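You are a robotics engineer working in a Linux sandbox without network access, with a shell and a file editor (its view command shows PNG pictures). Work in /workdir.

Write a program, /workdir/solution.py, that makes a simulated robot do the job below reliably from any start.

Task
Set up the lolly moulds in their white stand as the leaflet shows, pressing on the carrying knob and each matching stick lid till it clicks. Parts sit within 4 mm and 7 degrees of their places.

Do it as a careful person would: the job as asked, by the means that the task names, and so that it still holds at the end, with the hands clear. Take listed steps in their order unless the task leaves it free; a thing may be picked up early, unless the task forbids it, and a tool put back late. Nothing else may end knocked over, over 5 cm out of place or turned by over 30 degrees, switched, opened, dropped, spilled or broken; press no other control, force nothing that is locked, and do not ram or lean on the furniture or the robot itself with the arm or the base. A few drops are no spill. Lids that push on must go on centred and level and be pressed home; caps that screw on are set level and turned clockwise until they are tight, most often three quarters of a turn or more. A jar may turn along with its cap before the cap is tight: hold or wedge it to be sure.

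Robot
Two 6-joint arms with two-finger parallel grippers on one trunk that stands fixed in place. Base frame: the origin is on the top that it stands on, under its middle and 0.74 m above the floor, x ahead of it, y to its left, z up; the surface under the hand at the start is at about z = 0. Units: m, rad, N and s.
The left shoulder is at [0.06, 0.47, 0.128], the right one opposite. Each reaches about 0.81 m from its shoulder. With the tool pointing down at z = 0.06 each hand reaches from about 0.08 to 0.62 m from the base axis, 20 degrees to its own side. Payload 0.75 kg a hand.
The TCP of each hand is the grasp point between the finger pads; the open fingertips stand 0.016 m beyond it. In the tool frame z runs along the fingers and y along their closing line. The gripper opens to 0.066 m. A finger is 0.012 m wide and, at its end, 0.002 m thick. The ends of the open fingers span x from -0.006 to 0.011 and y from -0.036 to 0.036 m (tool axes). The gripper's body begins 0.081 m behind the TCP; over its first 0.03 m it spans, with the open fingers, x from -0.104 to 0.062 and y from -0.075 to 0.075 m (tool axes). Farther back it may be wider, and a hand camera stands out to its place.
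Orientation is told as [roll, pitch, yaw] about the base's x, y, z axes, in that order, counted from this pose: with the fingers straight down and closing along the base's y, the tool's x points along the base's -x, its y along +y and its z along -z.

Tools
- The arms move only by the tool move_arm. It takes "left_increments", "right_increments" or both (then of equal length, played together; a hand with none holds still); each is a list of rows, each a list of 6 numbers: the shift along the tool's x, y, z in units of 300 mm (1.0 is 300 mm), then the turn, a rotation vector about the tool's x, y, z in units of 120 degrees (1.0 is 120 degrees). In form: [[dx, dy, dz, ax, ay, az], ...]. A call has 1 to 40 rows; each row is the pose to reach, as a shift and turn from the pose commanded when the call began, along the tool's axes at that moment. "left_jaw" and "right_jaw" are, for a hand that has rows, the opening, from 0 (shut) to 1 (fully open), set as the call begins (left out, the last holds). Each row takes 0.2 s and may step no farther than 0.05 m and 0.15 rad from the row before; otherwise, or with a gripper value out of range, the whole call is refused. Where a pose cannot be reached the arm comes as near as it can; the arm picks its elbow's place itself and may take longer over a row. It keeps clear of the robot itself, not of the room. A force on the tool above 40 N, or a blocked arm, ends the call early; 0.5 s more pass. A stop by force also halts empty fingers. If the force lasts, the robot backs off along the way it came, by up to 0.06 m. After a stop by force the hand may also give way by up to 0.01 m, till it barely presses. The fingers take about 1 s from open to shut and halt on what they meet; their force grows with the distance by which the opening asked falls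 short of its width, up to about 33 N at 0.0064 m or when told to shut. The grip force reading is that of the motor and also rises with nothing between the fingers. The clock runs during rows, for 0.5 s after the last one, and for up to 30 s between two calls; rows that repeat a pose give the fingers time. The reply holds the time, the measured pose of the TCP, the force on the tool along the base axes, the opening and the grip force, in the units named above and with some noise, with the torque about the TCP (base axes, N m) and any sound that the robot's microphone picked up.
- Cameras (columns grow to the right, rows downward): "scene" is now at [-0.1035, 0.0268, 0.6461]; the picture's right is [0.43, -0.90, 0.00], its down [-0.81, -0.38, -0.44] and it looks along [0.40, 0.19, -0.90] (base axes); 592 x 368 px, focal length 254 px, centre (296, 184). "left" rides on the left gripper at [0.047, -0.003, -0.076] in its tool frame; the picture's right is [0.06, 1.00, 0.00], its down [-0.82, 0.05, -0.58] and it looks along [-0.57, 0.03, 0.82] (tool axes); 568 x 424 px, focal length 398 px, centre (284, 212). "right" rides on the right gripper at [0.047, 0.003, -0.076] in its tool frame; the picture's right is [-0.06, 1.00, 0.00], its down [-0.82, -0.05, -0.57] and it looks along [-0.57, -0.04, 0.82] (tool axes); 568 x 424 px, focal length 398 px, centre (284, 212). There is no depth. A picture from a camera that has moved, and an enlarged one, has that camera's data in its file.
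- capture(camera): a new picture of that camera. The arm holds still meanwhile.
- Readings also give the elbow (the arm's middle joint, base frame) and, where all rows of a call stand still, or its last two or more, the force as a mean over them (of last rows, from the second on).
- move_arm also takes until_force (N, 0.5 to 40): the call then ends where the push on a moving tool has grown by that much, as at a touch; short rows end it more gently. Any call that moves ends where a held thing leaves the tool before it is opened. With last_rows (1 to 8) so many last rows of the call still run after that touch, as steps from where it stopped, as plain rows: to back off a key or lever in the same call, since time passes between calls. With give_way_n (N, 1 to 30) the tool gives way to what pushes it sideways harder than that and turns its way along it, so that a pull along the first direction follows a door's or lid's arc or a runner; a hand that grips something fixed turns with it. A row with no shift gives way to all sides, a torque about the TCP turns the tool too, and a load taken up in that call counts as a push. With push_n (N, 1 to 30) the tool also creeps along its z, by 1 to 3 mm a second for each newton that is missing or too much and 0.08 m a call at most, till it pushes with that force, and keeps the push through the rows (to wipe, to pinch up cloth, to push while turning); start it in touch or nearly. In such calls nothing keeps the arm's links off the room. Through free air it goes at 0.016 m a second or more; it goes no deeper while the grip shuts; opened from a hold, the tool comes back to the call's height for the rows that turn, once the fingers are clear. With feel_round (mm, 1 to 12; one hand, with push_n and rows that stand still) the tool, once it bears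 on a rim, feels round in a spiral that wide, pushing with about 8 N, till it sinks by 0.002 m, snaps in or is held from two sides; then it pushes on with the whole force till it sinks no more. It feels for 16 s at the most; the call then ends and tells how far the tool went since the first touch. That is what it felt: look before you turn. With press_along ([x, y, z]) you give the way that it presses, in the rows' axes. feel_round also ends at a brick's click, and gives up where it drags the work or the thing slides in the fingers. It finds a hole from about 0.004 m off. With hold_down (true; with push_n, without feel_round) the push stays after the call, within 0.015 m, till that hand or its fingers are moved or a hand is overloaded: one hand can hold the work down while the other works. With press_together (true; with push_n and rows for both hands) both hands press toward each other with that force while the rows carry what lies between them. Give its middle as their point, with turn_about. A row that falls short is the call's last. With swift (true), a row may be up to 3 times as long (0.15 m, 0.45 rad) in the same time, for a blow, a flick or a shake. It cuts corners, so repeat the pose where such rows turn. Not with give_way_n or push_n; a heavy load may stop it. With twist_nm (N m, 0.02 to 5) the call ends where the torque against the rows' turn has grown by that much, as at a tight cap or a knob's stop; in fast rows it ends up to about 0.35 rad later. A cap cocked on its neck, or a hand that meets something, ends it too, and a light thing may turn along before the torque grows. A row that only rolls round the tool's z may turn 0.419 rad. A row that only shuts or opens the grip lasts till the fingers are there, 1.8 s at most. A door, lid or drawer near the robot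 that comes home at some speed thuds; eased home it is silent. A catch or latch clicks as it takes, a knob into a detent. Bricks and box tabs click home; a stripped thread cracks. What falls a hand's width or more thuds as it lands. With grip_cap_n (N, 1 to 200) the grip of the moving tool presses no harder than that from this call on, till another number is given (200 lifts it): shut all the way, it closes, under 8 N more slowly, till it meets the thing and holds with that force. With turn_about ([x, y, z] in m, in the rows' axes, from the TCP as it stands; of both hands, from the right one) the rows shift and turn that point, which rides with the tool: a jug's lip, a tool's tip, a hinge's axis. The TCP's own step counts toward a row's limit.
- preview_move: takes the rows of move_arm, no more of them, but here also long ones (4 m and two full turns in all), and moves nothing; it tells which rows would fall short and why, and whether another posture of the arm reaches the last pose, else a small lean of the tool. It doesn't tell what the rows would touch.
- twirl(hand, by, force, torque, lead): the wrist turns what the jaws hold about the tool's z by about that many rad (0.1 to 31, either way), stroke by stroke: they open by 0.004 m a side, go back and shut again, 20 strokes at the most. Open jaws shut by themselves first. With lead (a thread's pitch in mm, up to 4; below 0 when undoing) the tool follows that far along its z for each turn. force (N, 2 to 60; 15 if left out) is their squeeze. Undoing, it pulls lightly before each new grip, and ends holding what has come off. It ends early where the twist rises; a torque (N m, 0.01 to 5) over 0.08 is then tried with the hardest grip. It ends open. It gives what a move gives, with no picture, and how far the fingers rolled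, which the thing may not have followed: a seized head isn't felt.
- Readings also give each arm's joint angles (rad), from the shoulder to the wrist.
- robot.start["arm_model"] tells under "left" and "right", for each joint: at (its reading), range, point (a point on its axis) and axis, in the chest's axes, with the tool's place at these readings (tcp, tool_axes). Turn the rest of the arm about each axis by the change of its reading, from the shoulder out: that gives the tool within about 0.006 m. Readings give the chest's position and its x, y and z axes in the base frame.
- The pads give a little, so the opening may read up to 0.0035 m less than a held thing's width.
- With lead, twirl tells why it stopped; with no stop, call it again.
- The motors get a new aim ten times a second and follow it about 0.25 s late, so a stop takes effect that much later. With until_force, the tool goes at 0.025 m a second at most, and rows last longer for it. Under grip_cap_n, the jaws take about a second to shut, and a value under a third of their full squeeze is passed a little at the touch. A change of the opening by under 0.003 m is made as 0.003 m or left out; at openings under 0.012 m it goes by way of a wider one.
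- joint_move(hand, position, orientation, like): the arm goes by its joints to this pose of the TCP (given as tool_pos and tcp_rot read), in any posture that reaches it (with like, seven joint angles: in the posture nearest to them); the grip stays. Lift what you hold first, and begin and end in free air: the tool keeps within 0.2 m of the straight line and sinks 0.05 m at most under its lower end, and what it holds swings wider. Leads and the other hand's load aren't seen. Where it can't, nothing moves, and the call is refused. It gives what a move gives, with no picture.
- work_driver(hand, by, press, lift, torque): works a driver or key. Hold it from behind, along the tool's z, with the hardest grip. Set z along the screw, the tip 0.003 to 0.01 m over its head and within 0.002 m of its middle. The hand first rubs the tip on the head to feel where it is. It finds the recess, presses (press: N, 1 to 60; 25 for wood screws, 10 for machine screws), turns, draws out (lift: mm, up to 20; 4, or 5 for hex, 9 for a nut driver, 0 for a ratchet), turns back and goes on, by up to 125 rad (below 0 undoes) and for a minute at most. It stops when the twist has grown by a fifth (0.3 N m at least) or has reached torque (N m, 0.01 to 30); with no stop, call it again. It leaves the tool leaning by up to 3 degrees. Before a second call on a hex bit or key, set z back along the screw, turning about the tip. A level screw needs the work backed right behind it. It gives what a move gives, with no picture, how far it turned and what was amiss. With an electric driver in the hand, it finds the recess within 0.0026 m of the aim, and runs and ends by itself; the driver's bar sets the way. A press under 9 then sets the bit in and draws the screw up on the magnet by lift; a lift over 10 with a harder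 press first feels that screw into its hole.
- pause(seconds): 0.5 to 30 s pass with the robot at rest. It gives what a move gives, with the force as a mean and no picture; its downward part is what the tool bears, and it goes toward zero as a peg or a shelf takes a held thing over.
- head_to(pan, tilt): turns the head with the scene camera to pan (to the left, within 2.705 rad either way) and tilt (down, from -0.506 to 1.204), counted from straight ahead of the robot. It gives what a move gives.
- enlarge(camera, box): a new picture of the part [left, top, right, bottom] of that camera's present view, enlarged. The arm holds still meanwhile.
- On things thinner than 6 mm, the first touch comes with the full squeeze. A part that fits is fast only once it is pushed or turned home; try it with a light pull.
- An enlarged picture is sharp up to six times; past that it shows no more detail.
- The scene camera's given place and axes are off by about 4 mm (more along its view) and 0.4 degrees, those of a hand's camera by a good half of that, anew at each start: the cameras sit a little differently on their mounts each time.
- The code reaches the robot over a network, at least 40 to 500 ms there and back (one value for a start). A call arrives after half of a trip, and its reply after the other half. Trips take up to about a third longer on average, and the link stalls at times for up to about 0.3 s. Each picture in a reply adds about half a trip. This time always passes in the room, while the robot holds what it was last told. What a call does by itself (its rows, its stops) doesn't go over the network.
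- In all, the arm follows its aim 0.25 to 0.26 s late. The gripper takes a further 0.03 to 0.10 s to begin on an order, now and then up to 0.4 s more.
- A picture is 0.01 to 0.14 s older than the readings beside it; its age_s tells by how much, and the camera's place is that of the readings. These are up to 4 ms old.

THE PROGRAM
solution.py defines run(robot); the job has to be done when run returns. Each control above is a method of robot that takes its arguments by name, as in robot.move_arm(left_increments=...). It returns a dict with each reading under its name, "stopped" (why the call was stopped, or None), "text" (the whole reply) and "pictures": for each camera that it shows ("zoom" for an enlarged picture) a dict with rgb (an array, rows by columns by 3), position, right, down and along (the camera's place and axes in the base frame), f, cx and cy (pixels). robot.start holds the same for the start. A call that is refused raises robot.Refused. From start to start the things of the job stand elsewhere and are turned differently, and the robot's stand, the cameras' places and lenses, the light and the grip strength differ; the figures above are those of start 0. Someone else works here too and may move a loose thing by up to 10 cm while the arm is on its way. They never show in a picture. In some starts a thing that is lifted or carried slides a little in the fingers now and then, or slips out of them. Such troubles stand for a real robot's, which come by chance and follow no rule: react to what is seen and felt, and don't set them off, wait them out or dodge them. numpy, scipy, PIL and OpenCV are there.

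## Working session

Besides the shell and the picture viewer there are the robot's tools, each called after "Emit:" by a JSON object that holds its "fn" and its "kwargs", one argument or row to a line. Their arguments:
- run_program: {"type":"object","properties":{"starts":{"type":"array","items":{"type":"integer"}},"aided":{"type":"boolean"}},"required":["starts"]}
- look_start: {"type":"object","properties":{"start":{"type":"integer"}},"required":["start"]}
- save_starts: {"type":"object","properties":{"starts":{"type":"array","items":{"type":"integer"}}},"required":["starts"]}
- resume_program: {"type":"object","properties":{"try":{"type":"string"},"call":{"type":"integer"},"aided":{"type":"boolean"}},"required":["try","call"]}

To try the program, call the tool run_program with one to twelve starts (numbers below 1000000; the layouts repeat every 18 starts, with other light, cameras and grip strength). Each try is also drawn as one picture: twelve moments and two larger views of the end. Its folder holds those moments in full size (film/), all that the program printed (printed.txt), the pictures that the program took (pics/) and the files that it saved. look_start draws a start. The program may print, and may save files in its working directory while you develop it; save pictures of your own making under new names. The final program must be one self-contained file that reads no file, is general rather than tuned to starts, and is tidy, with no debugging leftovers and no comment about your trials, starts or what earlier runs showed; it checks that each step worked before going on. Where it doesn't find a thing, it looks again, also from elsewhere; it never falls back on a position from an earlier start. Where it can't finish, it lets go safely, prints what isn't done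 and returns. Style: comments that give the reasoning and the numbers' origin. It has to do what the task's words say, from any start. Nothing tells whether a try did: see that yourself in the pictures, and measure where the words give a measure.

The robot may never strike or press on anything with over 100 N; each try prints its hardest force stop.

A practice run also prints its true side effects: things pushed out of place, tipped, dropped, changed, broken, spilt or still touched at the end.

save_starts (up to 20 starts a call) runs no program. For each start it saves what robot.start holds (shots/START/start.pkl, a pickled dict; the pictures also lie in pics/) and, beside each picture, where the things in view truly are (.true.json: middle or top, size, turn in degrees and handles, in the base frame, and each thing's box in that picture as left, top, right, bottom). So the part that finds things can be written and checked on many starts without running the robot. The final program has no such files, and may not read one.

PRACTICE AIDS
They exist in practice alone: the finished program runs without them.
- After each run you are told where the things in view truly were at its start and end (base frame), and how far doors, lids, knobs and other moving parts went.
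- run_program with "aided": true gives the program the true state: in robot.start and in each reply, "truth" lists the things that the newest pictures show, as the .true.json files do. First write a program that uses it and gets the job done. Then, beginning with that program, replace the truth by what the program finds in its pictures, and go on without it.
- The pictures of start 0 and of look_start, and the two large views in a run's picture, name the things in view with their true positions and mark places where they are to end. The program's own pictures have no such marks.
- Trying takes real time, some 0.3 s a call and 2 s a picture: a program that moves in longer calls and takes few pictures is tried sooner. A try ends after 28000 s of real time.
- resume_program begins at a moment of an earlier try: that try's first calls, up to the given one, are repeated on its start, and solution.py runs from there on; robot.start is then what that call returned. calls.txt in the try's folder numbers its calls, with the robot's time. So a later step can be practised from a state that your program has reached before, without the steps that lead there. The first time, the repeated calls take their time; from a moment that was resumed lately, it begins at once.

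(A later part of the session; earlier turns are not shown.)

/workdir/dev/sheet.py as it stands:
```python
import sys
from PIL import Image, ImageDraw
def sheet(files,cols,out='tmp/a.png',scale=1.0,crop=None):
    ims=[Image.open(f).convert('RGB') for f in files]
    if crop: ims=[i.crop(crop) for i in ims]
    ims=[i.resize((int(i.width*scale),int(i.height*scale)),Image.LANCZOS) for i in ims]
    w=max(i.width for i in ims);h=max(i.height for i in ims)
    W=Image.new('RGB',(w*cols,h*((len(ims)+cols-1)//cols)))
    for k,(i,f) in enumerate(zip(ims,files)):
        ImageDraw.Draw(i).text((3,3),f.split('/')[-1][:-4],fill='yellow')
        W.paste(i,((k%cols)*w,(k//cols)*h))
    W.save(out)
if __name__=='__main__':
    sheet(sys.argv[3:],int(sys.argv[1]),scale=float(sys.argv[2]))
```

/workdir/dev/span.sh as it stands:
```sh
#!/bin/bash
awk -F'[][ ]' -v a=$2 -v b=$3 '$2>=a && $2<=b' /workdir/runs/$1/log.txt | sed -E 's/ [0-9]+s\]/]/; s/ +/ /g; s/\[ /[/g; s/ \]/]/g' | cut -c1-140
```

```bash
cd /workdir; cat src/p7_plan.py; cat tmp/t6.py; cat dev/jb.py; cat dev/summ.py
```

```text
# --------------------------------------------------------------------------------------
# Planning: which hand takes a part where, whether it changes hands, and how it goes in
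# --------------------------------------------------------------------------------------

LEAST_ROOM = 2 * MM
LOOK_BACKS = (0.09, 0.06)  # how far back along the fingers a pick begins; the second if reach is short
HAND_BACK = 0.07           # the same for a handover


class Grip:
    """G: the tool's pose in the part's axes. width: of the part between the pads. final: the
    fingers hold the part's upper end, so that it can go in. point: the place between the pads."""

    def __init__(self, G, width, cost=0.0, final=False, point=None):
        self.G, self.width, self.cost, self.final, self.point = G, width, cost, final, point

    def gap(self, spare=24 * MM):
        return round(min(self.width + spare, FULL_GAP), 3)


def grips_at(point, closing, width, depth, slants, cost=0.0, final=False, approach=-Z):
    """Grips on a point of a part (mm), with the fingertips reaching depth past it. A slant is
    an angle about the closing line, counted from the given approach."""
    found, point = [], np.array(point) * MM
    for slant, flip in itertools.product(slants, (1, -1)):
        z = turn(closing, slant * DEG)[:3, :3] @ approach
        R = np.c_[np.cross(flip * closing, z), flip * closing, z]
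        # The middle of the pads lies 2 mm off the tool's axis, towards the camera.
        G = pose(R, point - R @ (2 * MM, 0, FINGERTIP - depth * MM))
        skew = abs((slant + 45) % 90 - 45)
        found.append(Grip(G, width * MM, cost + skew / 45, final and abs(slant) <= 45, point))
    return found


ALONG = range(-45, 46, 15)
ACROSS = [sign * 90 + slant for sign in (1, -1) for slant in ALONG]
ENDWISE = np.arange(-5, 6) * 22.5
GRIPS = {
    lid_kind: grips_at((0, 0, 19), X, 11.4, 12, ALONG, final=True)                 # the handle's faces
    + grips_at((0, 0, 24), Y, 19.5, 12, ALONG, 0.6, final=True)                    # its edges
    + grips_at((0, 0, 26), Y, 20, 6, ACROSS, 0.6) + grips_at((0, 0, 26), Y, 20, 2, ACROSS, 1.2)
    + grips_at((0, 0, -27), Y, 10.6, 10, ACROSS) + grips_at((0, 0, -42), Y, 10.6, 10, ACROSS, 0.5)
    + grips_at((0, 18, -1.7), Z, 10.5, 3, ENDWISE, 0.8, approach=-Y)               # plate and plug, at either end
    + grips_at((0, -18, -1.7), Z, 10.5, 3, ENDWISE, 0.8, approach=Y)
    + grips_at((0, 0, 1.7), Y, 54, 9, (-105, -90, -75, 75, 90, 105), 1.5),         # the plate from end to end
    mould_kind: sum((grips_at((0, y, 77), X, 24, 12, ALONG, abs(y) / 30, final=True) for y in (0, -9, 9)), [])
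    + grips_at((0, 0, 77), Y, 48, 12, ALONG, 0.4, final=True)
    + grips_at((0, 0, 25), X, 21.5, 12, ACROSS, 0.5) + grips_at((0, 0, 25), Y, 46, 6, ACROSS, 0.5)
    + grips_at((0, 0, 60), X, 23, 12, ACROSS, 0.8) + grips_at((0, 0, 60), Y, 47, 6, ACROSS, 0.8),
    knob_kind: grips_at((0, 0, 92), Y, 28, 10, ALONG, final=True)                  # the head
    + sum((grips_at((0, 0, z), Y, width, depth, ACROSS, cost + (9 - depth) / 5) for depth in (9, 4)
           for z, width, cost in ((38, 18.5, 0), (24, 19.5, 0.4), (54, 17.5, 0.4), (68, 16.7, 0.8))), []),
}


def spins(part):
    """The turns about its own axis that leave a part looking the same."""
    return [turn(Z, angle) for angle in np.arange(0, 2 * np.pi, np.pi / (6 if part.kind is knob_kind else 1))]


def strain(q):
    """The cost of a posture: a stretched arm sags and sticks most, and limits leave no room."""
    return 3 * max(0, 0.95 - q[2]) + 2 * max(0, abs(q[5]) - 2.6) + 0.2 * abs(q[3])


def tightness(room):
    return 5 * max(0, 1 - room / (12 * MM)) ** 2


class Step:
    """One step of a plan: the hand 'side' picks, takes over or puts in, with this grip."""

    def __init__(self, action, side, grip, cost, **details):
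        self.action, self.side, self.grip, self.cost = action, side, grip, cost
        self.__dict__.update(details)


def way_out(world, part, side, T, gap, far):
    """Tool poses that lead the part from the grasp T to free air, or None. A standing part
    rises straight; one that lies under something is first drawn out sideways."""
    held, stands = carry(inv(T) @ part.pose(), part.kind.skin), part.pose()[2, 2] > 0.8
    if stands:
        sunk = part.kind is lid_kind or part.pose()[2, 3] > FLOOR_Z / 2
        ways, far, ignore = [[shift(0, 0, 0.075 if sunk else 0.03) @ T]], 0.04, (part, world.holder, world.stand)
    else:
        ways = [[]] + [[nudged(T, np.r_[out * np.cos(a), out * np.sin(a), rise, 0, 0, yaw * DEG])]
                       for out, yaw in ((0.012, 0), (0.025, 0), (0.012, 30), (0.012, -30), (0.04, 0), (0.025, 30),
                                        (0.025, -30), (0.06, 0), (0.02, 60), (0.02, -60))
                       for rise in (0.01, 0.025) for a in np.arange(8) * np.pi / 4]
        ignore = (part,)
    least = min(clearance(world, carry(T, held), ignore) - 1 * MM, 2 * MM)
    for way in ways:
        way = way + [back((way or [T])[-1], far)]
        legs = [straight(side, A, B, 0.012) for A, B in zip([T] + way, way)]
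        if all(legs):
            stops = sum(legs, [])
            if (all(clearance(world, carry(chain(side, q)[0], held), ignore) > least for q in stops)
                    and all(arm_clearance(world, side, q, gap, (part,)) > LEAST_ROOM / 2 for q in stops[::2])):
                return way
    return None


def pick_choices(part):
    """Picks that an arm can reach, unchecked. The hand may lean a little from square to a
    lying part, which then rolls to suit the pads."""
    P = part.pose()
    lies = P[2, 2] < 0.8
    turned = [LEVEL]
    if part.kind is knob_kind:
        turned = [turn(Z, np.arctan2(P[2, 1], P[2, 0]))] if lies else spins(part)
    for grip, spin in itertools.product(GRIPS[part.kind], turned):
        pivot = Y if abs(grip.G[2, 1]) > 0.5 else Z
        for lean in (0, -12, 12, -24, 24, -36, 36) if lies and grip.width < 0.03 else (0,):
            G = spin @ shift(*grip.point) @ turn(pivot, lean * DEG) @ shift(*-grip.point) @ grip.G
            slant = np.arccos(np.clip(-P[2] @ G[:, 2], -1, 1))
            for side in SHOULDER if slant < 62 * DEG else ():
                q = reach(side, P @ G)
                if q is not None:
                    # The round knob doesn't mind; a lid's flat stick may flip out of the pads.
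                    lean_cost = abs(lean) / 40 if part.kind is knob_kind else (lean / 11) ** 2
                    yield Step("pick", side, grip, grip.cost + strain(q) + slant + lean_cost, G=G)


def check_pick(world, part, step):
    """Adds the cost of the surroundings to a pick; False if they rule it out."""
    T, best = part.pose() @ step.G, None
    for spare, cost in ((24 * MM, 0), (14 * MM, 0.7)):
        gap = step.grip.gap(spare)
        room = arm_clearance(world, step.side, reach(step.side, T), gap, (part,))
        if room < LEAST_ROOM or part.shape.clearance(part.pose(), carry(T, hand_points(gap)), ROOMY) < LEAST_ROOM:
            continue
        for far in LOOK_BACKS:
            way = straight(step.side, T, back(T, far), 0.023)
            rooms = [arm_clearance(world, step.side, q, gap, (part,)) for q in way] if way else [0]
            if min(rooms) > LEAST_ROOM and rooms[-1] > 3 * LEAST_ROOM:
                option = cost + tightness(min(room, *rooms)) + 20 * (LOOK_BACKS[0] - far), gap, far
                best = min(best or option, option)
                break
        if best and best[0] < 0.7:
            break
    if best is None:
        return False
    cost, step.gap, step.far = best
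    step.out = way_out(world, part, step.side, T, step.grip.width, step.far)
    step.cost += cost + 0.5 * len(step.out or ())
    return step.out is not None


# How far above its seat a part hovers with its lower end 15 to 25 mm over the opening.
HOVER = {knob_kind: 0.035, mould_kind: 0.064, lid_kind: 0.072}


def put_in(world, part, side, grip, seat):
    """The best way to put the part in with this grip, or None."""
    best = None
    for spin in spins(part) if grip.final and angle_between(grip.G[:3, 2], -Z) < 52 * DEG else ():
        # Beside the knob there may be no room to follow a mould right down; it then slides the rest.
        for short in (0, 0.012, 0.024) if part.kind is mould_kind else (0,):
            T = shift(0, 0, short) @ seat @ spin @ grip.G
            q = reach(side, T)
            if q is None or (best and strain(q) + 100 * short >= best.cost - grip.cost):
                continue
            ways = [straight(side, T, shift(0, 0, HOVER[part.kind] - short) @ T), straight(side, T, back(T, 0.06))]
            if None in ways:
                continue
            room = min(arm_clearance(world, side, p, grip.gap(14 * MM), (part,)) for p in [q] + sum(ways, []))
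            cost = grip.cost + strain(ways[0][-1]) + 100 * short + tightness(room) + angle_between(T[:3, 2], -Z)
            cost += 3 * (part.kind is lid_kind and abs(grip.G[1, 1]) > 0.7)  # held by its edges, a lid swings aside
            # The hand's camera should look down at the stand, but not straight into a mould.
            eye = world.cameras[side].T
            cost += 4 * max(0, angle_between(T[:3, :3] @ eye[:3, 2], -Z) - 55 * DEG)
            cost += part.kind is mould_kind and np.abs(carry(grip.G, eye[:3, 3])[:2]).max() < 32 * MM
            if room > 1.5 * LEAST_ROOM and (best is None or cost < best.cost):
                best = Step("put", side, grip, cost, spin=spin, short=short)
    return best


def hands_clear(giver, taker, margin=8 * MM):
    """Can the taker come in and the giver leave, the part being where both grips have it?"""
    for a, b in ((giver, taker), (taker, giver)):
        shape, points = hand_shape(a.gap()), hand_points(b.gap())
        if any(shape.clearance(a.G, carry(back(b.G, away), points), ROOMY) < margin for away in (0, 0.03, HAND_BACK)):
            return False
    return True


def meeting(world, part, side, giver, taker):
    """The best pose of the part for the hand 'side' to take it over, with its cost, or None.
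    The two hands come down on it from their own sides, about equally steeply."""
    grips = {side: taker, OTHER[side]: giver}
    left, right = grips["left"].G[:3, 2], grips["right"].G[:3, 2]
    if not 55 * DEG < angle_between(left, right) < 150 * DEG or not hands_clear(giver, taker):
        return None
    down, across = unit(left + right), unit(right - left)
    level = pose(np.array([np.cross(across, -down), across, -down]))
    middle = (giver.G[:3, 3] + taker.G[:3, 3]) / 2
    options = []
    for (x, z), pitch, yaw in itertools.product(((0.27, 0.19), (0.2, 0.19), (0.27, 0.25)), (0, -20, 20), (0, 20, -20)):
        P = shift(x, 0, z) @ turn(Z, yaw * DEG) @ turn(Y, pitch * DEG) @ level @ shift(*-middle)
        qs = {hand: reach(hand, P @ grips[hand].G) for hand in grips}
        if all(q is not None for q in qs.values()):
            options.append((sum(map(strain, qs.values())) + z + (abs(pitch) + abs(yaw)) / 100, P, qs))
    for cost, P, qs in sorted(options, key=lambda option: option[0]):
        ways = {hand: straight(hand, P @ grip.G, back(P @ grip.G, HAND_BACK)) for hand, grip in grips.items()}
        if (all(ways.values()) and clearance(world, carry(P, part.kind.skin), (part,)) >= ROOMY
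                and all(arm_clearance(world, hand, q, FULL_GAP, (part,)) > 0.015
                        for hand in grips for q in (qs[hand], ways[hand][-1]))):
            return cost, P
    return None


HANDOVER_COST, LAYING_COST = 3.0, 12.0


def endings_for(world, part, seat, *held):
    """By (side, grip), the step that would put the part in, or None."""
    endings = {}
    for side, grip in [*itertools.product(SHOULDER, GRIPS[part.kind]), *held]:
        step = endings[side, grip] = put_in(world, part, side, grip, seat.pose())
        if step:
            step.cost += seat.grudge(side, grip)
    return endings


def plan(world, part, endings, held=None):
    """The cheapest steps from where the part lies, or from held = (side, grip), to its seat or,
    failing that, to a free spot; None if it can't be taken. It is an A* search in which the
    dear checks are made last."""
    cheapest = {side: min((step.cost for step in endings.values() if step and step.side == side), default=np.inf)
                for side in SHOULDER}
    queue, count, done = [], itertools.count(), set()

    def offer(spent, steps, checked):
        last = steps[-1]
        ending = endings.get((last.side, last.grip))
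        to_come = 0 if last.action in ("put", "lay") else min(
            ending.cost if ending else np.inf, HANDOVER_COST + cheapest[OTHER[last.side]],
            2 * HANDOVER_COST + cheapest[last.side], LAYING_COST)
        heapq.heappush(queue, (spent + last.cost + to_come, next(count), spent, steps, checked))

    for step in [Step("hold", *held, 0)] if held else pick_choices(part):
        # Grips like one that has failed on this part are tried last.
        step.cost += sum(3.0 for side, grip in part.failed if side == step.side and not held
                         and np.allclose(grip.point, step.grip.point) and apart(grip.G, step.grip.G)[1] < 20 * DEG)
        offer(0, [step], step.action == "hold")
    while queue:
        _, _, spent, steps, checked = heapq.heappop(queue)
        last = steps[-1]
        if last.action in ("put", "lay"):
            return steps
        if (last.side, last.grip) in done:
            continue
        if not checked:
            if last.action == "pick":
                checked = check_pick(world, part, last)
            elif found := meeting(world, part, last.side, steps[-2].grip, last.turned):
                checked, last.cost, last.place = True, last.cost + found[0], found[1]
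            if checked:
                offer(spent, steps, True)
            continue
        done.add((last.side, last.grip))
        spent += last.cost
        offer(spent, steps + [endings.get((last.side, last.grip)) or Step("lay", last.side, last.grip, LAYING_COST)], True)
        side = OTHER[last.side]
        for grip in GRIPS[part.kind] if len(steps) < 3 and min(cheapest.values()) < np.inf else ():
            if ((endings.get((side, grip)) or len(steps) == 1 and grip.cost < 1.6) and (side, grip) not in done
                    and np.linalg.norm(grip.G[:3, 3] - last.grip.G[:3, 3]) > 0.015):
                for spin in spins(part)[::2 if part.kind is knob_kind else 1]:
                    turned = Grip(spin @ grip.G, grip.width)
                    offer(spent, steps + [Step("take", side, grip, HANDOVER_COST + grip.cost, turned=turned)], False)
    return None


def laying(world, part, side):
    """A tool pose in which the held part can be let go on an open spot that both hands reach,
    as nearly at rest as its grip allows; None if there is none."""
    def crowding(spot):
        free = [clearance(world, ring(radius, 0.02, 12) + spot, (part,), 0.015) > 0 for radius in np.arange(1, 6) * 0.025]
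        return np.linalg.norm(spot - (0.26, -0.05, 0)) / 0.1 - (free + [False]).index(False)

    gap = round(min(2 * world.fingers[side][1].T[1, 3] + 14 * MM, FULL_GAP), 3)
    held, ways = carry(part.T, part.kind.skin), []
    for rest, spin in itertools.product(part.kind.rests_on_mat[::2], spins(part)):
        T = rest @ spin @ inv(part.T)
        slant = angle_between(T[:3, 2], -Z)
        short = max(0, slant - 55 * DEG)  # the hand can't lie flatter, so the part tips the rest of the way
        T = turn(unit(np.cross(Z, T[:3, 2])), short) @ T
        lowest = carry(T, held)[:, 2].min()
        drop = max(2 * MM, 4 * MM + lowest - carry(T, hand_points(gap))[:, 2].min())
        if short < 60 * DEG:
            ways.append((slant + 2 * short + 100 * drop, shift(0, 0, drop - lowest) @ T))
    spots = sorted(box(np.arange(0.1, 0.5, 0.03), np.arange(-0.3, 0.42, 0.03), [0]), key=crowding)
    options = [(0.05 * rank + cost, shift(*spot) @ T) for rank, spot in enumerate(spots[:60]) for cost, T in ways]
    for _, T in sorted(options, key=lambda option: option[0]):
        way = straight(side, back(T, LOOK_BACKS[1]), T)
        if way and all(arm_clearance(world, side, q, gap, (part,)) > 3 * LEAST_ROOM and clearance(
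                world, carry(chain(side, q)[0] @ part.T, part.kind.skin), (part,)) > 0.01 for q in way):
            return T
    return None


# --------------------------------------------------------------------------------------
# The leaflet, and carrying the stand to where the hands have room
# --------------------------------------------------------------------------------------

class Seat:
    """A place to fill: T in the axes of the stand or, for a lid, of the mould in the seat below."""

    def __init__(self, stand, kind, colour, T, below=None):
        self.stand, self.kind, self.colour, self.T, self.below = stand, kind, colour, T, below
        self.part, self.searches = None, 0
        self.tried = []  # the (side, grip) of attempts to fill it

    def __str__(self):
        return f"{self.colour} {self.kind.name}"

    def suits(self, part):
        return (part.kind, part.colour) == (self.kind, self.colour)

    def fill(self, world, part):
        """Books the part as sitting here. It looks the same whichever way round it went in."""
        self.part = part
        world.put(part, self.pose(), self.base())

    def grudge(self, side, grip):
        """The added cost of a grip like those that have been tried here in vain."""
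        return sum(3.0 for hand, tried in self.tried if hand == side and apart(tried.G, grip.G)[1] < 20 * DEG)

    def base(self):
        return self.below.part if self.below and self.below.part else self.stand

    def pose(self):
        return self.base().pose() @ (self.below.T if self.below and not self.below.part else LEVEL) @ self.T

    def level(self, height=0.0):
        """The upright pose at a height over the seat."""
        return shift(*self.pose()[:3, 3] + height * Z) @ turn(Z, yaw_of(self.pose()))

    def height(self, part):
        return part.pose()[2, 3] - self.pose()[2, 3]


def leaflet_steps(stand):
    """The knob, the moulds of each row, the lids of each row. Seen from above, the colours run
    teal, yellow, pink in one row and back in the other, so either row may count as the first:
    the one farther from the left arm does, and each row is filled from its far end."""
    def nearness(seat):
        return -np.linalg.norm(seat.pose()[:3, 3] - SHOULDER["left"])

    rows = sorted((sorted((Seat(stand, mould_kind, colour, shift(50 * MM * column * row, 43 * MM * row, FLOOR_Z))
                           for column, colour in zip((-1, 0, 1), ("teal", "yellow", "pink"))), key=nearness)
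                   for row in (1, -1)), key=lambda seats: sum(map(nearness, seats)))
    lids = [[Seat(stand, lid_kind, seat.colour, shift(0, 0, MOULD_H), seat) for seat in seats] for seats in rows]
    return [[Seat(stand, knob_kind, "white", shift(0, 0, DECK_Z))]] + rows + lids


def carrying(world, move):
    """The step that carries the stand by its knob, just off the mat, by the shift 'move', or None."""
    knob, best = world.knob, None
    load = [thing for thing in world.known() if thing is world.stand or thing.seated()]
    points = np.vstack([carry(thing.pose(), thing.kind.skin) for thing in load])
    least = min(clearance(world, points, load) - 1 * MM, 6 * MM)
    if any(clearance(world, points + move * k, load) < least for k in np.linspace(0, 1, 2 + int(np.linalg.norm(move) / 0.008))[1:]):
        return None
    for side, grip, spin in itertools.product(SHOULDER, GRIPS[knob_kind], spins(knob)):
        T = knob.pose() @ spin @ grip.G
        way = straight(side, T, shift(*move) @ T, 0.03) if grip.final else None
        if way and (best is None or grip.cost + strain(way[0]) < best.cost):
            ends = [straight(side, A, back(A, LOOK_BACKS[1]), 0.03) for A in (T, shift(*move) @ T)]
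            if all(ends):
                gap = grip.gap(14 * MM)
                room = min([arm_clearance(world, side, q, gap, (knob,)) for q in [reach(side, T)] + ends[0]]
                           + [arm_clearance(world, side, q, gap, load) for q in way + ends[1]])
                cost = grip.cost + strain(way[0]) + tightness(room)
                if room > LEAST_ROOM and (best is None or cost < best.cost):
                    best = Step("carry", side, grip, cost, G=spin @ grip.G, gap=gap, move=move)
    return best


def better_places(world, seats, wanted=()):
    """Shifts of the stand as (gain, shift), best first. An upright hand is at ease from 0.30 to
    0.50 m from its shoulder; and loose parts, the wanted ones most, need 0.1 m of room."""
    places, S = np.array([seat.pose()[:2, 3] for seat in seats]), world.stand.pose()
    loose = [thing for thing in world.known() if thing.loose()]
    middles = np.array([thing.middle() for thing in loose]).reshape(-1, 3) * (1, 1, 0) + (0, 0, DECK_Z)
    weights = np.array([6.0 if thing in wanted else 1.0 for thing in loose])

    def unease(move):
        away = np.array([np.linalg.norm(places + move[:2] - shoulder[:2], axis=1) for shoulder in SHOULDER.values()])
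        stretch = np.maximum(np.abs(away - 0.4) - 0.1, 0).min(0) / 0.04
        crowd = np.maximum(0, 1 - STAND.distance(carry(inv(S), middles - move)) / 0.1)
        return (stretch ** 2).max() + weights @ crowd ** 2 + np.linalg.norm(move) / 0.08

    steps = np.arange(-0.12, 0.121, 0.02)
    return sorted(((unease(np.zeros(3)) - unease(move), move) for move in box(steps, steps, [0])
                   if 0.025 < np.linalg.norm(move) < 0.125), key=lambda option: -option[0])
import sys,time; sys.path[:0]=['dev']
from jb import *
import numpy as np, cv2
m,job=loadjob('runs/026_start39/j0552.pkl'); w=job.world
def V(n):
    d=pickle.load(open(f'runs/026_start39/s{n}.pkl','rb')); return job.view_of(d['name'],{**d['pic'],'rgb':cv2.imdecode(d['pic']['rgb'],1)})
part=job.arms['left'].part(); t=time.time(); print(w.regain([V(551),V(552)],part), time.time()-t)
for seats in job.steps:
    for s in seats: s.tried=[]
seat=[s for s in job.open_seats() if s.suits(part)][0]; t=time.time()
held='left',m.Grip(m.inv(part.T),0.0106,0,False); E=m.endings_for(w,part,seat,held); print(time.time()-t, [m.desc(s) for s in m.plan(w,part,E,held)],time.time()-t)
import sys,os,pickle
def loadjob(path):
    """load a pickled job with the solution of its run (or the current one)"""
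    import types
    src=open('/workdir/solution.py').read().replace("open('log.txt', 'w', buffering=1)","sys.stdout").replace('import pickle, time, traceback','import pickle, time, traceback, sys')
    m=types.ModuleType('sol'); sys.modules['sol']=m; exec(compile(src,'solution.py','exec'),m.__dict__); m.DUMP=False
    class R: start=pickle.load(open('/workdir/shots/0/start.pkl','rb')); Refused=RuntimeError
    m._objs['robot']=R()
    return m,m._U(open(path,'rb')).load()
import sys,re
for run in sys.argv[1:]:
    out=[];cur=''
    for l in open(f'/workdir/runs/{run}/log.txt'):
        m=re.match(r'\[(\d+) \d+s\] +(.*)',l)
        if not m:
            out.append('\n'+l.rstrip()); continue
        n,t=m.groups()
        if re.match(r'(teal|pink|yellow|white) \w+ (pi|ta|pu)',t):
            w=t.split()
            if w[2].startswith('pi'): out.append(f'\n{n} {w[0][0]}{w[1][0].upper()}')
            out.append(' '+w[2][:3]+(w[4] if w[2].startswith('pu') and int(w[4][1:])>5 else ''))
        elif t.startswith('DIP'): out.append(' .' if 'True' in t else ' ,')
        elif t.startswith('SINK'): out.append('S' if 'True' in t else 's')
        elif t.startswith('RIGHT'): out.append('R' if 'True' in t else 'r')
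        elif t.startswith('ENTERED'): out.append(' in')
        elif 'CLICK' in t: out.append(' click%.0f'%float(re.search(r'F \[[^\]]*?(-?[\d.]+) *\]',t).group(1)))
        elif t.startswith('SETBACK'): out.append(f' !{n}:'+t[12:].strip()+'!')
        elif t.startswith('regain') and 'True' in t: out.append(f' regain{n}'+re.sub(r' +',' ',t[t.index('True')+4:]).strip())
        elif t.startswith(('CARRY','LAY','CHECK')): out.append(f'\n{n} '+re.sub(r' +',' ',t).strip())
        elif t.startswith('search'): out.append(f' search{n}'+re.sub(r"[ ']|array|\.",'',t[6:]).strip())
        elif 'LOST' in t: out.append(f' lost{n}:'+','.join(re.findall(r'(\w+ \w+) LOST',t)))
        elif t.startswith('reply') and not t.startswith('reply None'): out.append(f' STOP{n}:'+t[6:70])
        elif t.startswith('reply') and 'snap' not in t: out.append(f' heard{n}:'+t[t.index('{'):][:60])
        elif t.startswith('survey') and '[]' not in t: out.append(t[:60])
    print('==',run,''.join(out)[:3600])
```

```bash
cd /workdir; cat dev/hooks.py; ls runs/027_start38 | head -80 | tr '\n' ' '; dev/span.sh 027_start38 52 66
```

```text
# ======== development hooks (not part of the final program) ========
import pickle, time, traceback
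np.set_printoptions(precision=1, suppress=True, linewidth=200)
_log = open('log.txt', 'w', buffering=1); _moves = []; _t0 = time.time(); _st = {'calls': 0}
def log(*a): print('[%d %.0fs]' % (_st['calls'], time.time() - _t0), *a, file=_log)
def desc(st):
    g = st.grip; G = g.G; p = carry(G, [0.002, 0, 0.006]) * 1000
    return f"{st.action[0:2]}{st.side[0].upper()}(z{p[2]:.0f} w{g.width*1000:.0f} a{angle_between(G[:3,2],-Z)/DEG:.0f} c{st.cost:.1f}" + (f" out{len(st.out)}" if st.action == 'pick' and len(st.out) > 1 else '') + (f" s{st.short*1000:.0f}" if st.action == 'put' and st.short else '') + ')'
class _Robot:
    def __init__(s, r): s.r = r; s.start = r.start; s.Refused = r.Refused; s.truth = None
    def __getattr__(s, n):
        f = getattr(s.r, n)
        def g(**k):
            rep = f(**k); _st['calls'] += 1
            if _st['calls'] > 1900: raise RuntimeError('dev bound')
            if rep.get('truth'): _st['truth'] = rep['truth']
            special = {a: b for a, b in k.items() if 'increments' not in a and a not in ('camera', 'box')}
            if n == 'move_arm':
                extra = [l for l in rep['text'].split('\n') if l.split(':')[0] not in rep and l.strip()]
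                if rep['stopped'] or extra or 'heard' in rep:
                    side = 'left' if 'left_increments' in k else 'right'
                    log('   reply', rep['stopped'], 'F', np.array(rep[side + '_force']), {a: b for a, b in rep.items() if a not in s.start and 'mean' not in a and 'allow' not in a})
            return rep
        return g
def _wrap(cls, name, before=None, after=None):
    f = getattr(cls, name)
    def g(self, *a, **k):
        c = before(self, *a, **k) if before else None
        r = f(self, *a, **k)
        if after: after(self, r, c, *a, **k)
        return r
    setattr(cls, name, g)
def _after_follow(arm, r, q0, goals, pace=FAST, free=True, **k):
    e = between(chain(arm.side, goals[-1])[0], arm.pose())
    if VERBOSE: log('     mv', arm.side[0], 'len %.0f' % (1000 * apart(chain(arm.side, q0)[0], chain(arm.side, goals[-1])[0])[0]), 'err', e[:3] * 1000, '%.1fdeg' % (np.linalg.norm(e[3:]) / DEG), 'F', arm.force)
_wrap(Arm, 'follow', lambda arm, *a, **k: arm.q.copy(), _after_follow)
def _rel(arm):
    part, seat = arm.part(), _st.get('seat')
    if part is None or seat is None: return ''
    S = seat.pose(); d = inv(S) @ part.pose()
    return f'at {d[:3,3]*1000} tilt {rotvec(d @ turn(Z, -yaw_of(d)))[:2]/DEG} yaw {((yaw_of(d)/DEG+90)%180-90):.1f}'
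def _after_send(arm, r, c, poses, jaw=None, **k):
    if _st.get('press'): log('     press F', arm.force, _rel(arm), 'CLICK' if arm.clicked else '')
_wrap(Arm, 'send', None, _after_send)
_wrap(Arm, 'press', lambda arm, T, *a: (log('     before press', arm.force, _rel(arm), arm.clicked), _st.update(press=[T])), lambda *a: _st.update(press=None))
def _tip(arm, point):
    part, seat = arm.part(), _st.get('seat'); e, c = ENTRY[part.kind][:2]
    p = carry(inv(seat.level(e + c[2])), carry(arm.pose(), point)); s = np.sign(p[:2])
    return np.r_[(c[:2] - np.abs(p[:2])), p[2]] * 1000
_wrap(Arm, 'sink', lambda arm, p, *a, **k: (_tip(arm, p), _st['calls']), lambda arm, r, c, p, *a, **k: log('   DIP' if k['push'] == 5 else '   SINK' if k['push'] == 7.5 else '   RIGHT', r, c[0], '->', _tip(arm, p), 'n', _st['calls'] - c[1], _rel(arm) if k['push'] > 5 else '', 'F', arm.force))
_wrap(Job, 'enter', lambda job, arm, *a: _st['calls'], lambda job, r, c, arm, *a: log('   ENTERED', arm.part(), _st['calls'] - c, _rel(arm)))
class _P(pickle.Pickler):
    def persistent_id(s, o): return _names.get(id(o))
class _U(pickle.Unpickler):
    def persistent_load(s, n): return _objs[n]
_objs = {n: o for n, o in globals().items() if isinstance(o, (Kind, Shape)) or isinstance(o, type) and o.__module__ == Job.__module__}
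_objs.update({f'g{k.name}{i}': g for k in GRIPS for i, g in enumerate(GRIPS[k])}); _objs.update({f'f{s}': FINGERS[s] for s in FINGERS})
_names = {id(o): n for n, o in _objs.items()}
def _dump_job(job):
    _objs['robot'] = job.robot; _names[id(job.robot)] = 'robot'
    h, job.world.relief.heights = job.world.relief.heights, None
    _P(open('j%04d.pkl' % _st['calls'], 'wb')).dump(job); job.world.relief.heights = h
_wrap(Job, 'advance', _dump_job)
RESUME = None
_wrap(Arm, 'jaws', None, lambda arm, r, c, gap, **k: log('     jaws', arm.side[0], gap, '-> %.1f' % (arm.gap * 1000)))
_wrap(World, 'regain', lambda w, v, t: t.T.copy(), lambda w, r, c, v, t: log('   regain', t, not np.allclose(c, t.T), between(c, t.T)[:3] * 1000, between(c, t.T)[3:] / DEG))
_wrap(World, 'search', lambda w, *a, **k: [t for t in w.things if t.T is None], lambda w, r, c, v, *a, **k: c and v.live and log('   search', v.name, [(str(t), t.T is not None and (t.middle() * 1000).round()) for t in c]))
def _draw(v, world, fits):
    im = v.rgb.clip(0, 255).astype(np.uint8)
    for t in world.known():
        P, _, _, s = t.shape.outline(carry(inv(t.pose()), v.eye)); W = carry(t.pose(), P); ok = v.shows(W, 2)
        for u, w in v.project(W[ok]).astype(int): im[w, u - 1:u + 1] = (0, 255, 0) if t in fits else (255, 0, 0)
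    cv2.imwrite('o%03d_%s.jpg' % (_st['calls'], v.name), im[:, :, ::-1])
def _after_look(job, fits, before, view, *a, **k):
    out = []
    for t, T in before.items():
        if t.T is None: out.append(f'{t} LOST'); continue
        if not t.placed(): continue
        d = between(T, t.T)
        if isinstance(t.carrier, Tool) or t is _st.get('part') or (t in fits and not fits[t].stayed):
            out.append(f"{t}: " + (f"{fits[t].share:.2f} {'' if fits[t].stayed else 'MOVED'} {d[:3]*1000}{d[3:]/DEG}" if t in fits else 'unseen'))
    log('   look', view.name, len(fits), 'S' if job.world.stand in fits else '', '; '.join(out)); _draw(view, job.world, fits)
def _state(w): return dict(P=w.P.astype(np.float32), mounts=w.mounts, bodies=[(None if b.T is None else b.T.copy(), w.bodies.index(b.carrier) if b.carrier else None) for b in w.bodies], tools={s: (t.read.copy(), t.offset.copy()) for s, t in w.tools.items()}, leaflets=w.relief.leaflets)
def _before_look(job, view, *a, **k):
    if DUMP: pickle.dump(dict(world=_state(job.world), pic={**view.pic, 'rgb': cv2.imencode('.png', view.pic['rgb'])[1]}, tone=view.tone, name=view.name, read=getattr(view, 'read', None), gap=getattr(view, 'gap', None), part=job.world.things.index(_st['part']) if _st.get('part') else None), open('s%03d.pkl' % _st['calls'], 'wb'))
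    return {t: t.T.copy() for t in job.world.known()}
_wrap(Job, 'look', _before_look, _after_look)
_wrap(Job, 'view_of', None, lambda job, v, c, name, pic: setattr(v, 'pic', pic))
def _step(job, part, step, *a): _st['part'] = part; _st['seat'] = a[0] if a else None; log(str(part), desc(step), (part.middle() * 1000).round())
_wrap(Job, 'lay', lambda job, arm: log('LAY', arm.part()))
_wrap(Job, 'carry_stand', lambda job, st: log('CARRY', desc(st), st.move))
for _n in ('pick', 'take_over', 'put'): _wrap(Job, _n, _step)
_wrap(Job, 'survey', None, lambda job, r, c: pickle.dump(dict(world=_state(job.world), carved=job.world.relief.carved, leaflets=job.world.relief.leaflets, walls=job.world.relief.walls), open('survey.pkl', 'wb')))
_wrap(Job, 'survey', None, lambda job, r, c: log('survey: missing', [str(t) for t in job.world.things if t.T is None], *[job.world.tools[s].offset / DEG for s in SHOULDER], 'walls', job.world.relief.walls))
_init = Setback.__init__
def _sb(self, *a): _init(self, *a); _st['press'] = None; log('SETBACK', *a)
Setback.__init__ = _sb
_wrap(Job, 'inspect', lambda job, seats: _st['calls'], lambda job, r, c, seats: log('INSPECT', len(seats), 'calls', _st['calls'] - c, 'open', [str(s) for s in seats if s.part is None],
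      'worst', max([(round(1000 * apart(s.part.pose(), s.pose())[0], 1), str(s)) for s in seats if s.part] or [0])))
VERBOSE = DUMP = True
_run = run
def run(robot):
    try:
        if RESUME:
            _objs['robot'] = _Robot(robot); _st['calls'] = int(RESUME[-8:-4]); job = _U(open(RESUME, 'rb')).load(); job.survey = lambda: None; Job.__getstate__ = lambda s: {k: v for k, v in s.__dict__.items() if k != 'survey'}
            globals()['Job'] = lambda r: job
        _run(_Robot(robot))
    except Exception: traceback.print_exc(limit=-3); log(traceback.format_exc())
    finally: log('end')
calls.txt film film.png j0021.pkl j0037.pkl j0053.pkl j0063.pkl j0077.pkl j0092.pkl j0107.pkl j0124.pkl j0129.pkl j0142.pkl j0157.pkl j0186.pkl j0203.pkl j0215.pkl j0245.pkl j0259.pkl j0311.pkl j0323.pkl j0352.pkl j0365.pkl j0394.pkl j0408.pkl j0438.pkl j0451.pkl j0478.pkl j0492.pkl j0508.pkl j0537.pkl j0552.pkl j0569.pkl j0599.pkl j0615.pkl j0631.pkl j0663.pkl j0676.pkl j0691.pkl j0706.pkl j0739.pkl j0753.pkl j0767.pkl j0782.pkl j0812.pkl j0825.pkl j0839.pkl j0870.pkl j0885.pkl log.txt o025_scene.jpg o027_left.jpg o029_left.jpg o037_left.jpg o039_left.jpg o041_left.jpg o042_right.jpg o044_right.jpg o052_right.jpg o053_left.jpg o056_right.jpg o058_right.jpg o059_scene.jpg o062_right.jpg o063_scene.jpg o065_right.jpg o067_right.jpg o068_left.jpg o070_left.jpg o077_right.jpg o080_right.jpg o082_right.jpg o083_left.jpg o085_left.jpg o092_right.jpg o095_right.jpg o097_right.jpg o098_left.jpg o100_left.jpg o107_right.jpg [52] look right 5 white knob: 0.92 [0.6 0.4 0.4][-0.1 0.2 -0.4]
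[53] look left 8 white knob: 0.93 [-0.2 -0.1 0.5][0.1 -0.1 -0.]
[53] white knob puR(z91 w28 a45 c2.3) [213. 5. 177.]
[54] mv l len 421 err [-0.4 -1.7 0.9] 0.4deg F [-3.9 -0.4 -5.5]
[55] mv r len 219 err [-0.7 0.1 -3.2] 0.4deg F [0.3 -10.9 -3.5]
[56] look right 6 S white knob: 1.00 [-0.1 0. -0.1][0. -0. -0.1]
[57] mv r len 66 err [1.1 -0.7 -1.4] 0.8deg F [0.4 -11.8 -1.5]
[58] look right 3 S white knob: 0.63 [0.6 -0.1 -0.4][0.2 -0.1 -0.1]
[59] look scene 5 S white knob: unseen
[59] regain white knob True [43.4 15.1 20.] [-8.1 31. -4.9]
[59] SETBACK the right arm can't reach
[60] jaws r 0 -> 26.4
[60] SETBACK the right arm can't reach
[61] jaws r 0 -> 26.4
[62] look right 3 S white knob: 0.61 [-2.5 -4.3 1.7][3.6 -3.1 -2.7]
[63] look scene 6 S white knob: 1.00 [-0.2 0.2 0.3][-0.4 0.2 0.1]
[63] regain white knob False [0. 0. 0.] [0. 0. 0.]
[63] white knob taL(z38 w18 a90 c3.3) [149. 226. 142.]
[64] mv r len 239 err [0.4 0.4 0.8] 0.4deg F [3.1 9. 1.5]
[65] look right 8 S white knob: 0.86 MOVED [-5. -5.3 -0.6][2.3 -2.4 4.1]
[66] mv l len 416 err [0.6 -0.2 1.3] 0.5deg F [0.8 0.1 2.6]
```

```bash
cd /workdir; grep -h "regain" runs/02[67]_*/log.txt | wc -l; grep "regain" runs/02[67]_*/log.txt | cut -c1-200 | grep True; du -sh runs; df -h . | tail -1; nproc
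```

```text
750
runs/026_start20/log.txt:[191 404s]    regain pink mould True [-31.8   4.  -36.3] [ -4.9 -38.    0.4]
runs/026_start20/log.txt:[282 561s]    regain yellow mould True [ 1.5 -0.8 -1. ] [0.6 0.7 0.2]
runs/026_start20/log.txt:[300 594s]    regain yellow mould True [ 2.1 -0.5 -9.5] [-1.8  2.9  5.4]
runs/026_start20/log.txt:[347 701s]    regain yellow mould True [-10.9  -0.5   2.8] [  1.4 -13.1  -3. ]
runs/026_start20/log.txt:[352 712s]    regain yellow mould True [ -5.8   0.2 -23.1] [ 0.1 -0.6 -0.6]
runs/026_start20/log.txt:[499 1086s]    regain yellow mould True [-14.5   5.2  -4.4] [ -4.2 -16.   -0. ]
runs/026_start20/log.txt:[502 1094s]    regain yellow mould True [-21.2   1.2 -25.7] [ -0.1 -35.1  -2.2]
runs/026_start20/log.txt:[584 1219s]    regain yellow mould True [-13.8  -2.8 -14.7] [  1.6 -19.7   0.9]
runs/026_start20/log.txt:[638 1302s]    regain yellow mould True [  3.2  -0.2 -27.7] [-0.3 -0.5  0.6]
runs/026_start20/log.txt:[751 1458s]    regain yellow mould True [-24.8  -3.4  -2. ] [  2.4 -25.3   0.1]
runs/026_start20/log.txt:[859 1609s]    regain yellow mould True [ -0.2   0.1 -14.2] [-0.2 -0.6 -0.1]
runs/026_start20/log.txt:[947 1744s]    regain teal mould True [  2.1   0.4 -16.2] [ 0.6  0.7 -3.3]
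runs/026_start20/log.txt:[1040 1879s]    regain teal mould True [  3.8   0.5 -28.2] [-0.2 -0.1 -0.2]
runs/026_start20/log.txt:[1093 1950s]    regain teal mould True [  4.    0.  -26.6] [0.1 0.3 0.3]
runs/026_start20/log.txt:[1161 2049s]    regain teal mould True [  2.5   0.1 -21.2] [-0.1  0.6  0.5]
runs/026_start20/log.txt:[1351 2311s]    regain teal mould True [  1.6   0.9 -29.9] [-0.3 -0.1 -0.2]
runs/026_start20/log.txt:[1431 2434s]    regain teal mould True [  2.1   0.5 -10.6] [ 0.3  0.9 -2.9]
runs/026_start20/log.txt:[1607 2673s]    regain teal mould True [  8.4  -1.1 -15.7] [ 1.5 16.3  0.2]
runs/026_start20/log.txt:[1634 2714s]    regain teal mould True [ 4.  -1.  -5.2] [ 0.7  7.  -0.7]
runs/026_start20/log.txt:[1656 2741s]    regain teal mould True [-6.2 -0.5 -8.7] [ 0.9  5.1 -0. ]
runs/026_start20/log.txt:[1727 2839s]    regain teal mould True [  3.1  -0.8 -30. ] [ 0.2 -0.3  0.2]
runs/026_start20/log.txt:[1772 2891s]    regain teal mould True [ 27.1   0.6 -27.3] [ 0.1 38.1  2. ]
runs/026_start20/log.txt:[1779 2904s]    regain teal mould True [ -7.1   0.  -24.4] [-3.1 19.5 -1.1]
runs/026_start20/log.txt:[1830 2974s]    regain teal mould True [  0.6  -0.6 -26.6] [0.6 8.7 3.3]
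runs/026_start20/log.txt:[1906 3072s]    regain teal mould True [-27.8   2.6  -6.3] [ -2.3 -26.3  -1.3]
runs/026_start20/log.txt:[2127 3394s]    regain teal mould True [  1.4  -0.7 -15.4] [-0.4 -1.1  0.3]
runs/026_start25/log.txt:[384 639s]    regain pink mould True [-2.2  2.  -1.4] [-1.1 -1.5  0.6]
runs/026_start25/log.txt:[407 681s]    regain pink mould True [ 25.7   3.  -29.6] [-1.9 41.2  2.5]
runs/026_start25/log.txt:[439 740s]    regain pink mould True [-0.4 -1.  -0.3] [ 1.   0.5 -0.4]
runs/026_start25/log.txt:[442 744s]    regain pink mould True [ 0.5  0.2 -0.2] [-1.9  0.3  0. ]
runs/026_start25/log.txt:[467 775s]    regain pink mould True [-0.1 -0.3  0.1] [ 1.6  0.1 -0.3]
runs/026_start30/log.txt:[205 360s]    regain yellow mould True [-39.9   0.1 -21.5] [ -0.4 -36.3   0.9]
runs/026_start30/log.txt:[212 384s]    regain yellow mould True [ -7.5  -1.9 -19.4] [  1.3 -19.5   0.9]
runs/026_start30/log.txt:[361 623s]    regain teal mould True [ 29.9   2.1 -29.9] [-1.8 36.2 -0.2]
runs/026_start30/log.txt:[415 703s]    regain teal mould True [-5.1  0.4  5.2] [-0.1 -7.3  0.6]
runs/026_start30/log.txt:[443 735s]    regain teal mould True [-17.9  -1.2   1.2] [  0.8 -17.8  -0.3]
runs/026_start30/log.txt:[647 1004s]    regain pink lid True [ 0.   0.1 -0.1] [ 0.2  1.2 -0.1]
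runs/026_start37/log.txt:[210 413s]    regain yellow mould True [ 18.    1.1 -16.9] [-0.4  7.5 -0.1]
runs/027_start20/log.txt:[622 1046s]    regain teal lid True [-3.8  0.2 -0.2] [-1.  11.2  0. ]
runs/027_start20/log.txt:[930 1589s]    regain yellow lid True [ 0.6 -0.7 -1.4] [ 0.9 -0.9  3.1]
runs/027_start20/log.txt:[1003 1718s]    regain pink lid True [ 0.1 -0.1  0. ] [-0.3  0.3 -0. ]
runs/027_start37/log.txt:[708 1204s]    regain yellow lid True [-0.3 -0.3  1.1] [ 0.2 -8.3  0. ]
runs/027_start38/log.txt:[59 170s]    regain white knob True [43.4 15.1 20. ] [-8.1 31.  -4.9]
runs/027_start39/log.txt:[50 132s]    regain white knob True [-0.  -0.1  0.7] [-0.4  0.4 -1.6]
runs/027_start40/log.txt:[564 834s]    regain teal lid True [ 1.1  0.2 -1.9] [-10.7   0.9   2.7]
runs/027_start40/log.txt:[793 1218s]    regain yellow lid True [-0.   0.1 -0.5] [-0.  -0.9 -0.1]
runs/027_start41/log.txt:[166 292s]    regain yellow mould True [-0.9 -0.6  0.8] [ 1.6 -1.8 -1.1]
runs/027_start42/log.txt:[156 295s]    regain teal mould True [-0.  -0.   0.6] [-0.   0.1  0.3]
16G	runs
/dev/vda        252G   18G   64G  22% /
2
```

```bash
cd /workdir; cat dev/rep.py; cat dev/ed.py; cat dev/sh.sh
```

```text
import sys; sys.path[:0]=['dev']
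from lib import *
_start=pickle.load(open('/workdir/shots/0/start.pkl','rb'))
def state(f):
    D=pickle.load(open(f,'rb')); W=World(_start); S=D['world']; W.P=S['P'].astype(float); W.mounts=S['mounts']
    for b,(T,c) in zip(W.bodies,S['bodies']): b.T=T; b.carrier=None if c is None else W.bodies[c]
    for s,(r,o) in S['tools'].items(): W.tools[s].read=r; W.tools[s].offset=o
    pic=dict(D['pic']); pic['rgb']=cv2.imdecode(pic['rgb'],1); v=View(pic,D['name'],D['tone'],D['tone']); v.live=True; v.read=D['read']; v.gap=D['gap']
    W.enter(v)
    return W,v,(W.things[D['part']] if D['part'] is not None else None)
def crop(W,v,part,things,k=3,r=70,at=None):
    im=canvas(v,k)
    for t in things:
        if t.T is not None: draw(v,t.shape,t.pose(),im,(0,255,0) if t is part else (255,0,0))
    u=(v.project(part.pose()[:3,3] if at is None else at)*k).astype(int); r*=k
    im=cv2.copyMakeBorder(im,r,r,r,r,0); u=np.clip(u,0,v.size*k)
    return im[u[1]:u[1]+2*r,u[0]:u[0]+2*r]
if __name__=='__main__':
    ims=[]
    for f in sys.argv[2:]:
        W,v,part=state(f'runs/{sys.argv[1]}/s{int(f):03d}.pkl'); W.observe(v,W.known()); ims.append(crop(W,v,part,[part,W.stand],r=55))
    save(ims,4)
def sub(p,a,b):
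    s=open(p).read(); assert s.count(a)>=1,(p,a); open(p,'w').write(s.replace(a,b))
def cut(p,a,b,new):
    s=open(p).read(); i=s.index(a); j=s.index(b,i) if b else len(s); open(p,'w').write(s[:i]+new+s[j:])
P1,P2,P3,P4,P5,P6,P7,P8,P9=['/workdir/src/'+n for n in ('p1_geom.py','p2_shapes.py','p3_view.py','p4_kin.py','p5_world.py','p6_space.py','p7_plan.py','p8_arm.py','p9_job.py')]
H='/workdir/dev/hooks.py'
#!/bin/bash
# sh.sh RUN cols scale n1 n2 ... : sheet of overlays by call number
cd /workdir; r=$1; c=$2; s=$3; shift 3; f=""; for n in "$@"; do f="$f $(ls runs/$r/o$(printf %03d $n)_*.jpg | head -1)"; done; python3 dev/sheet.py $c $s $f
```

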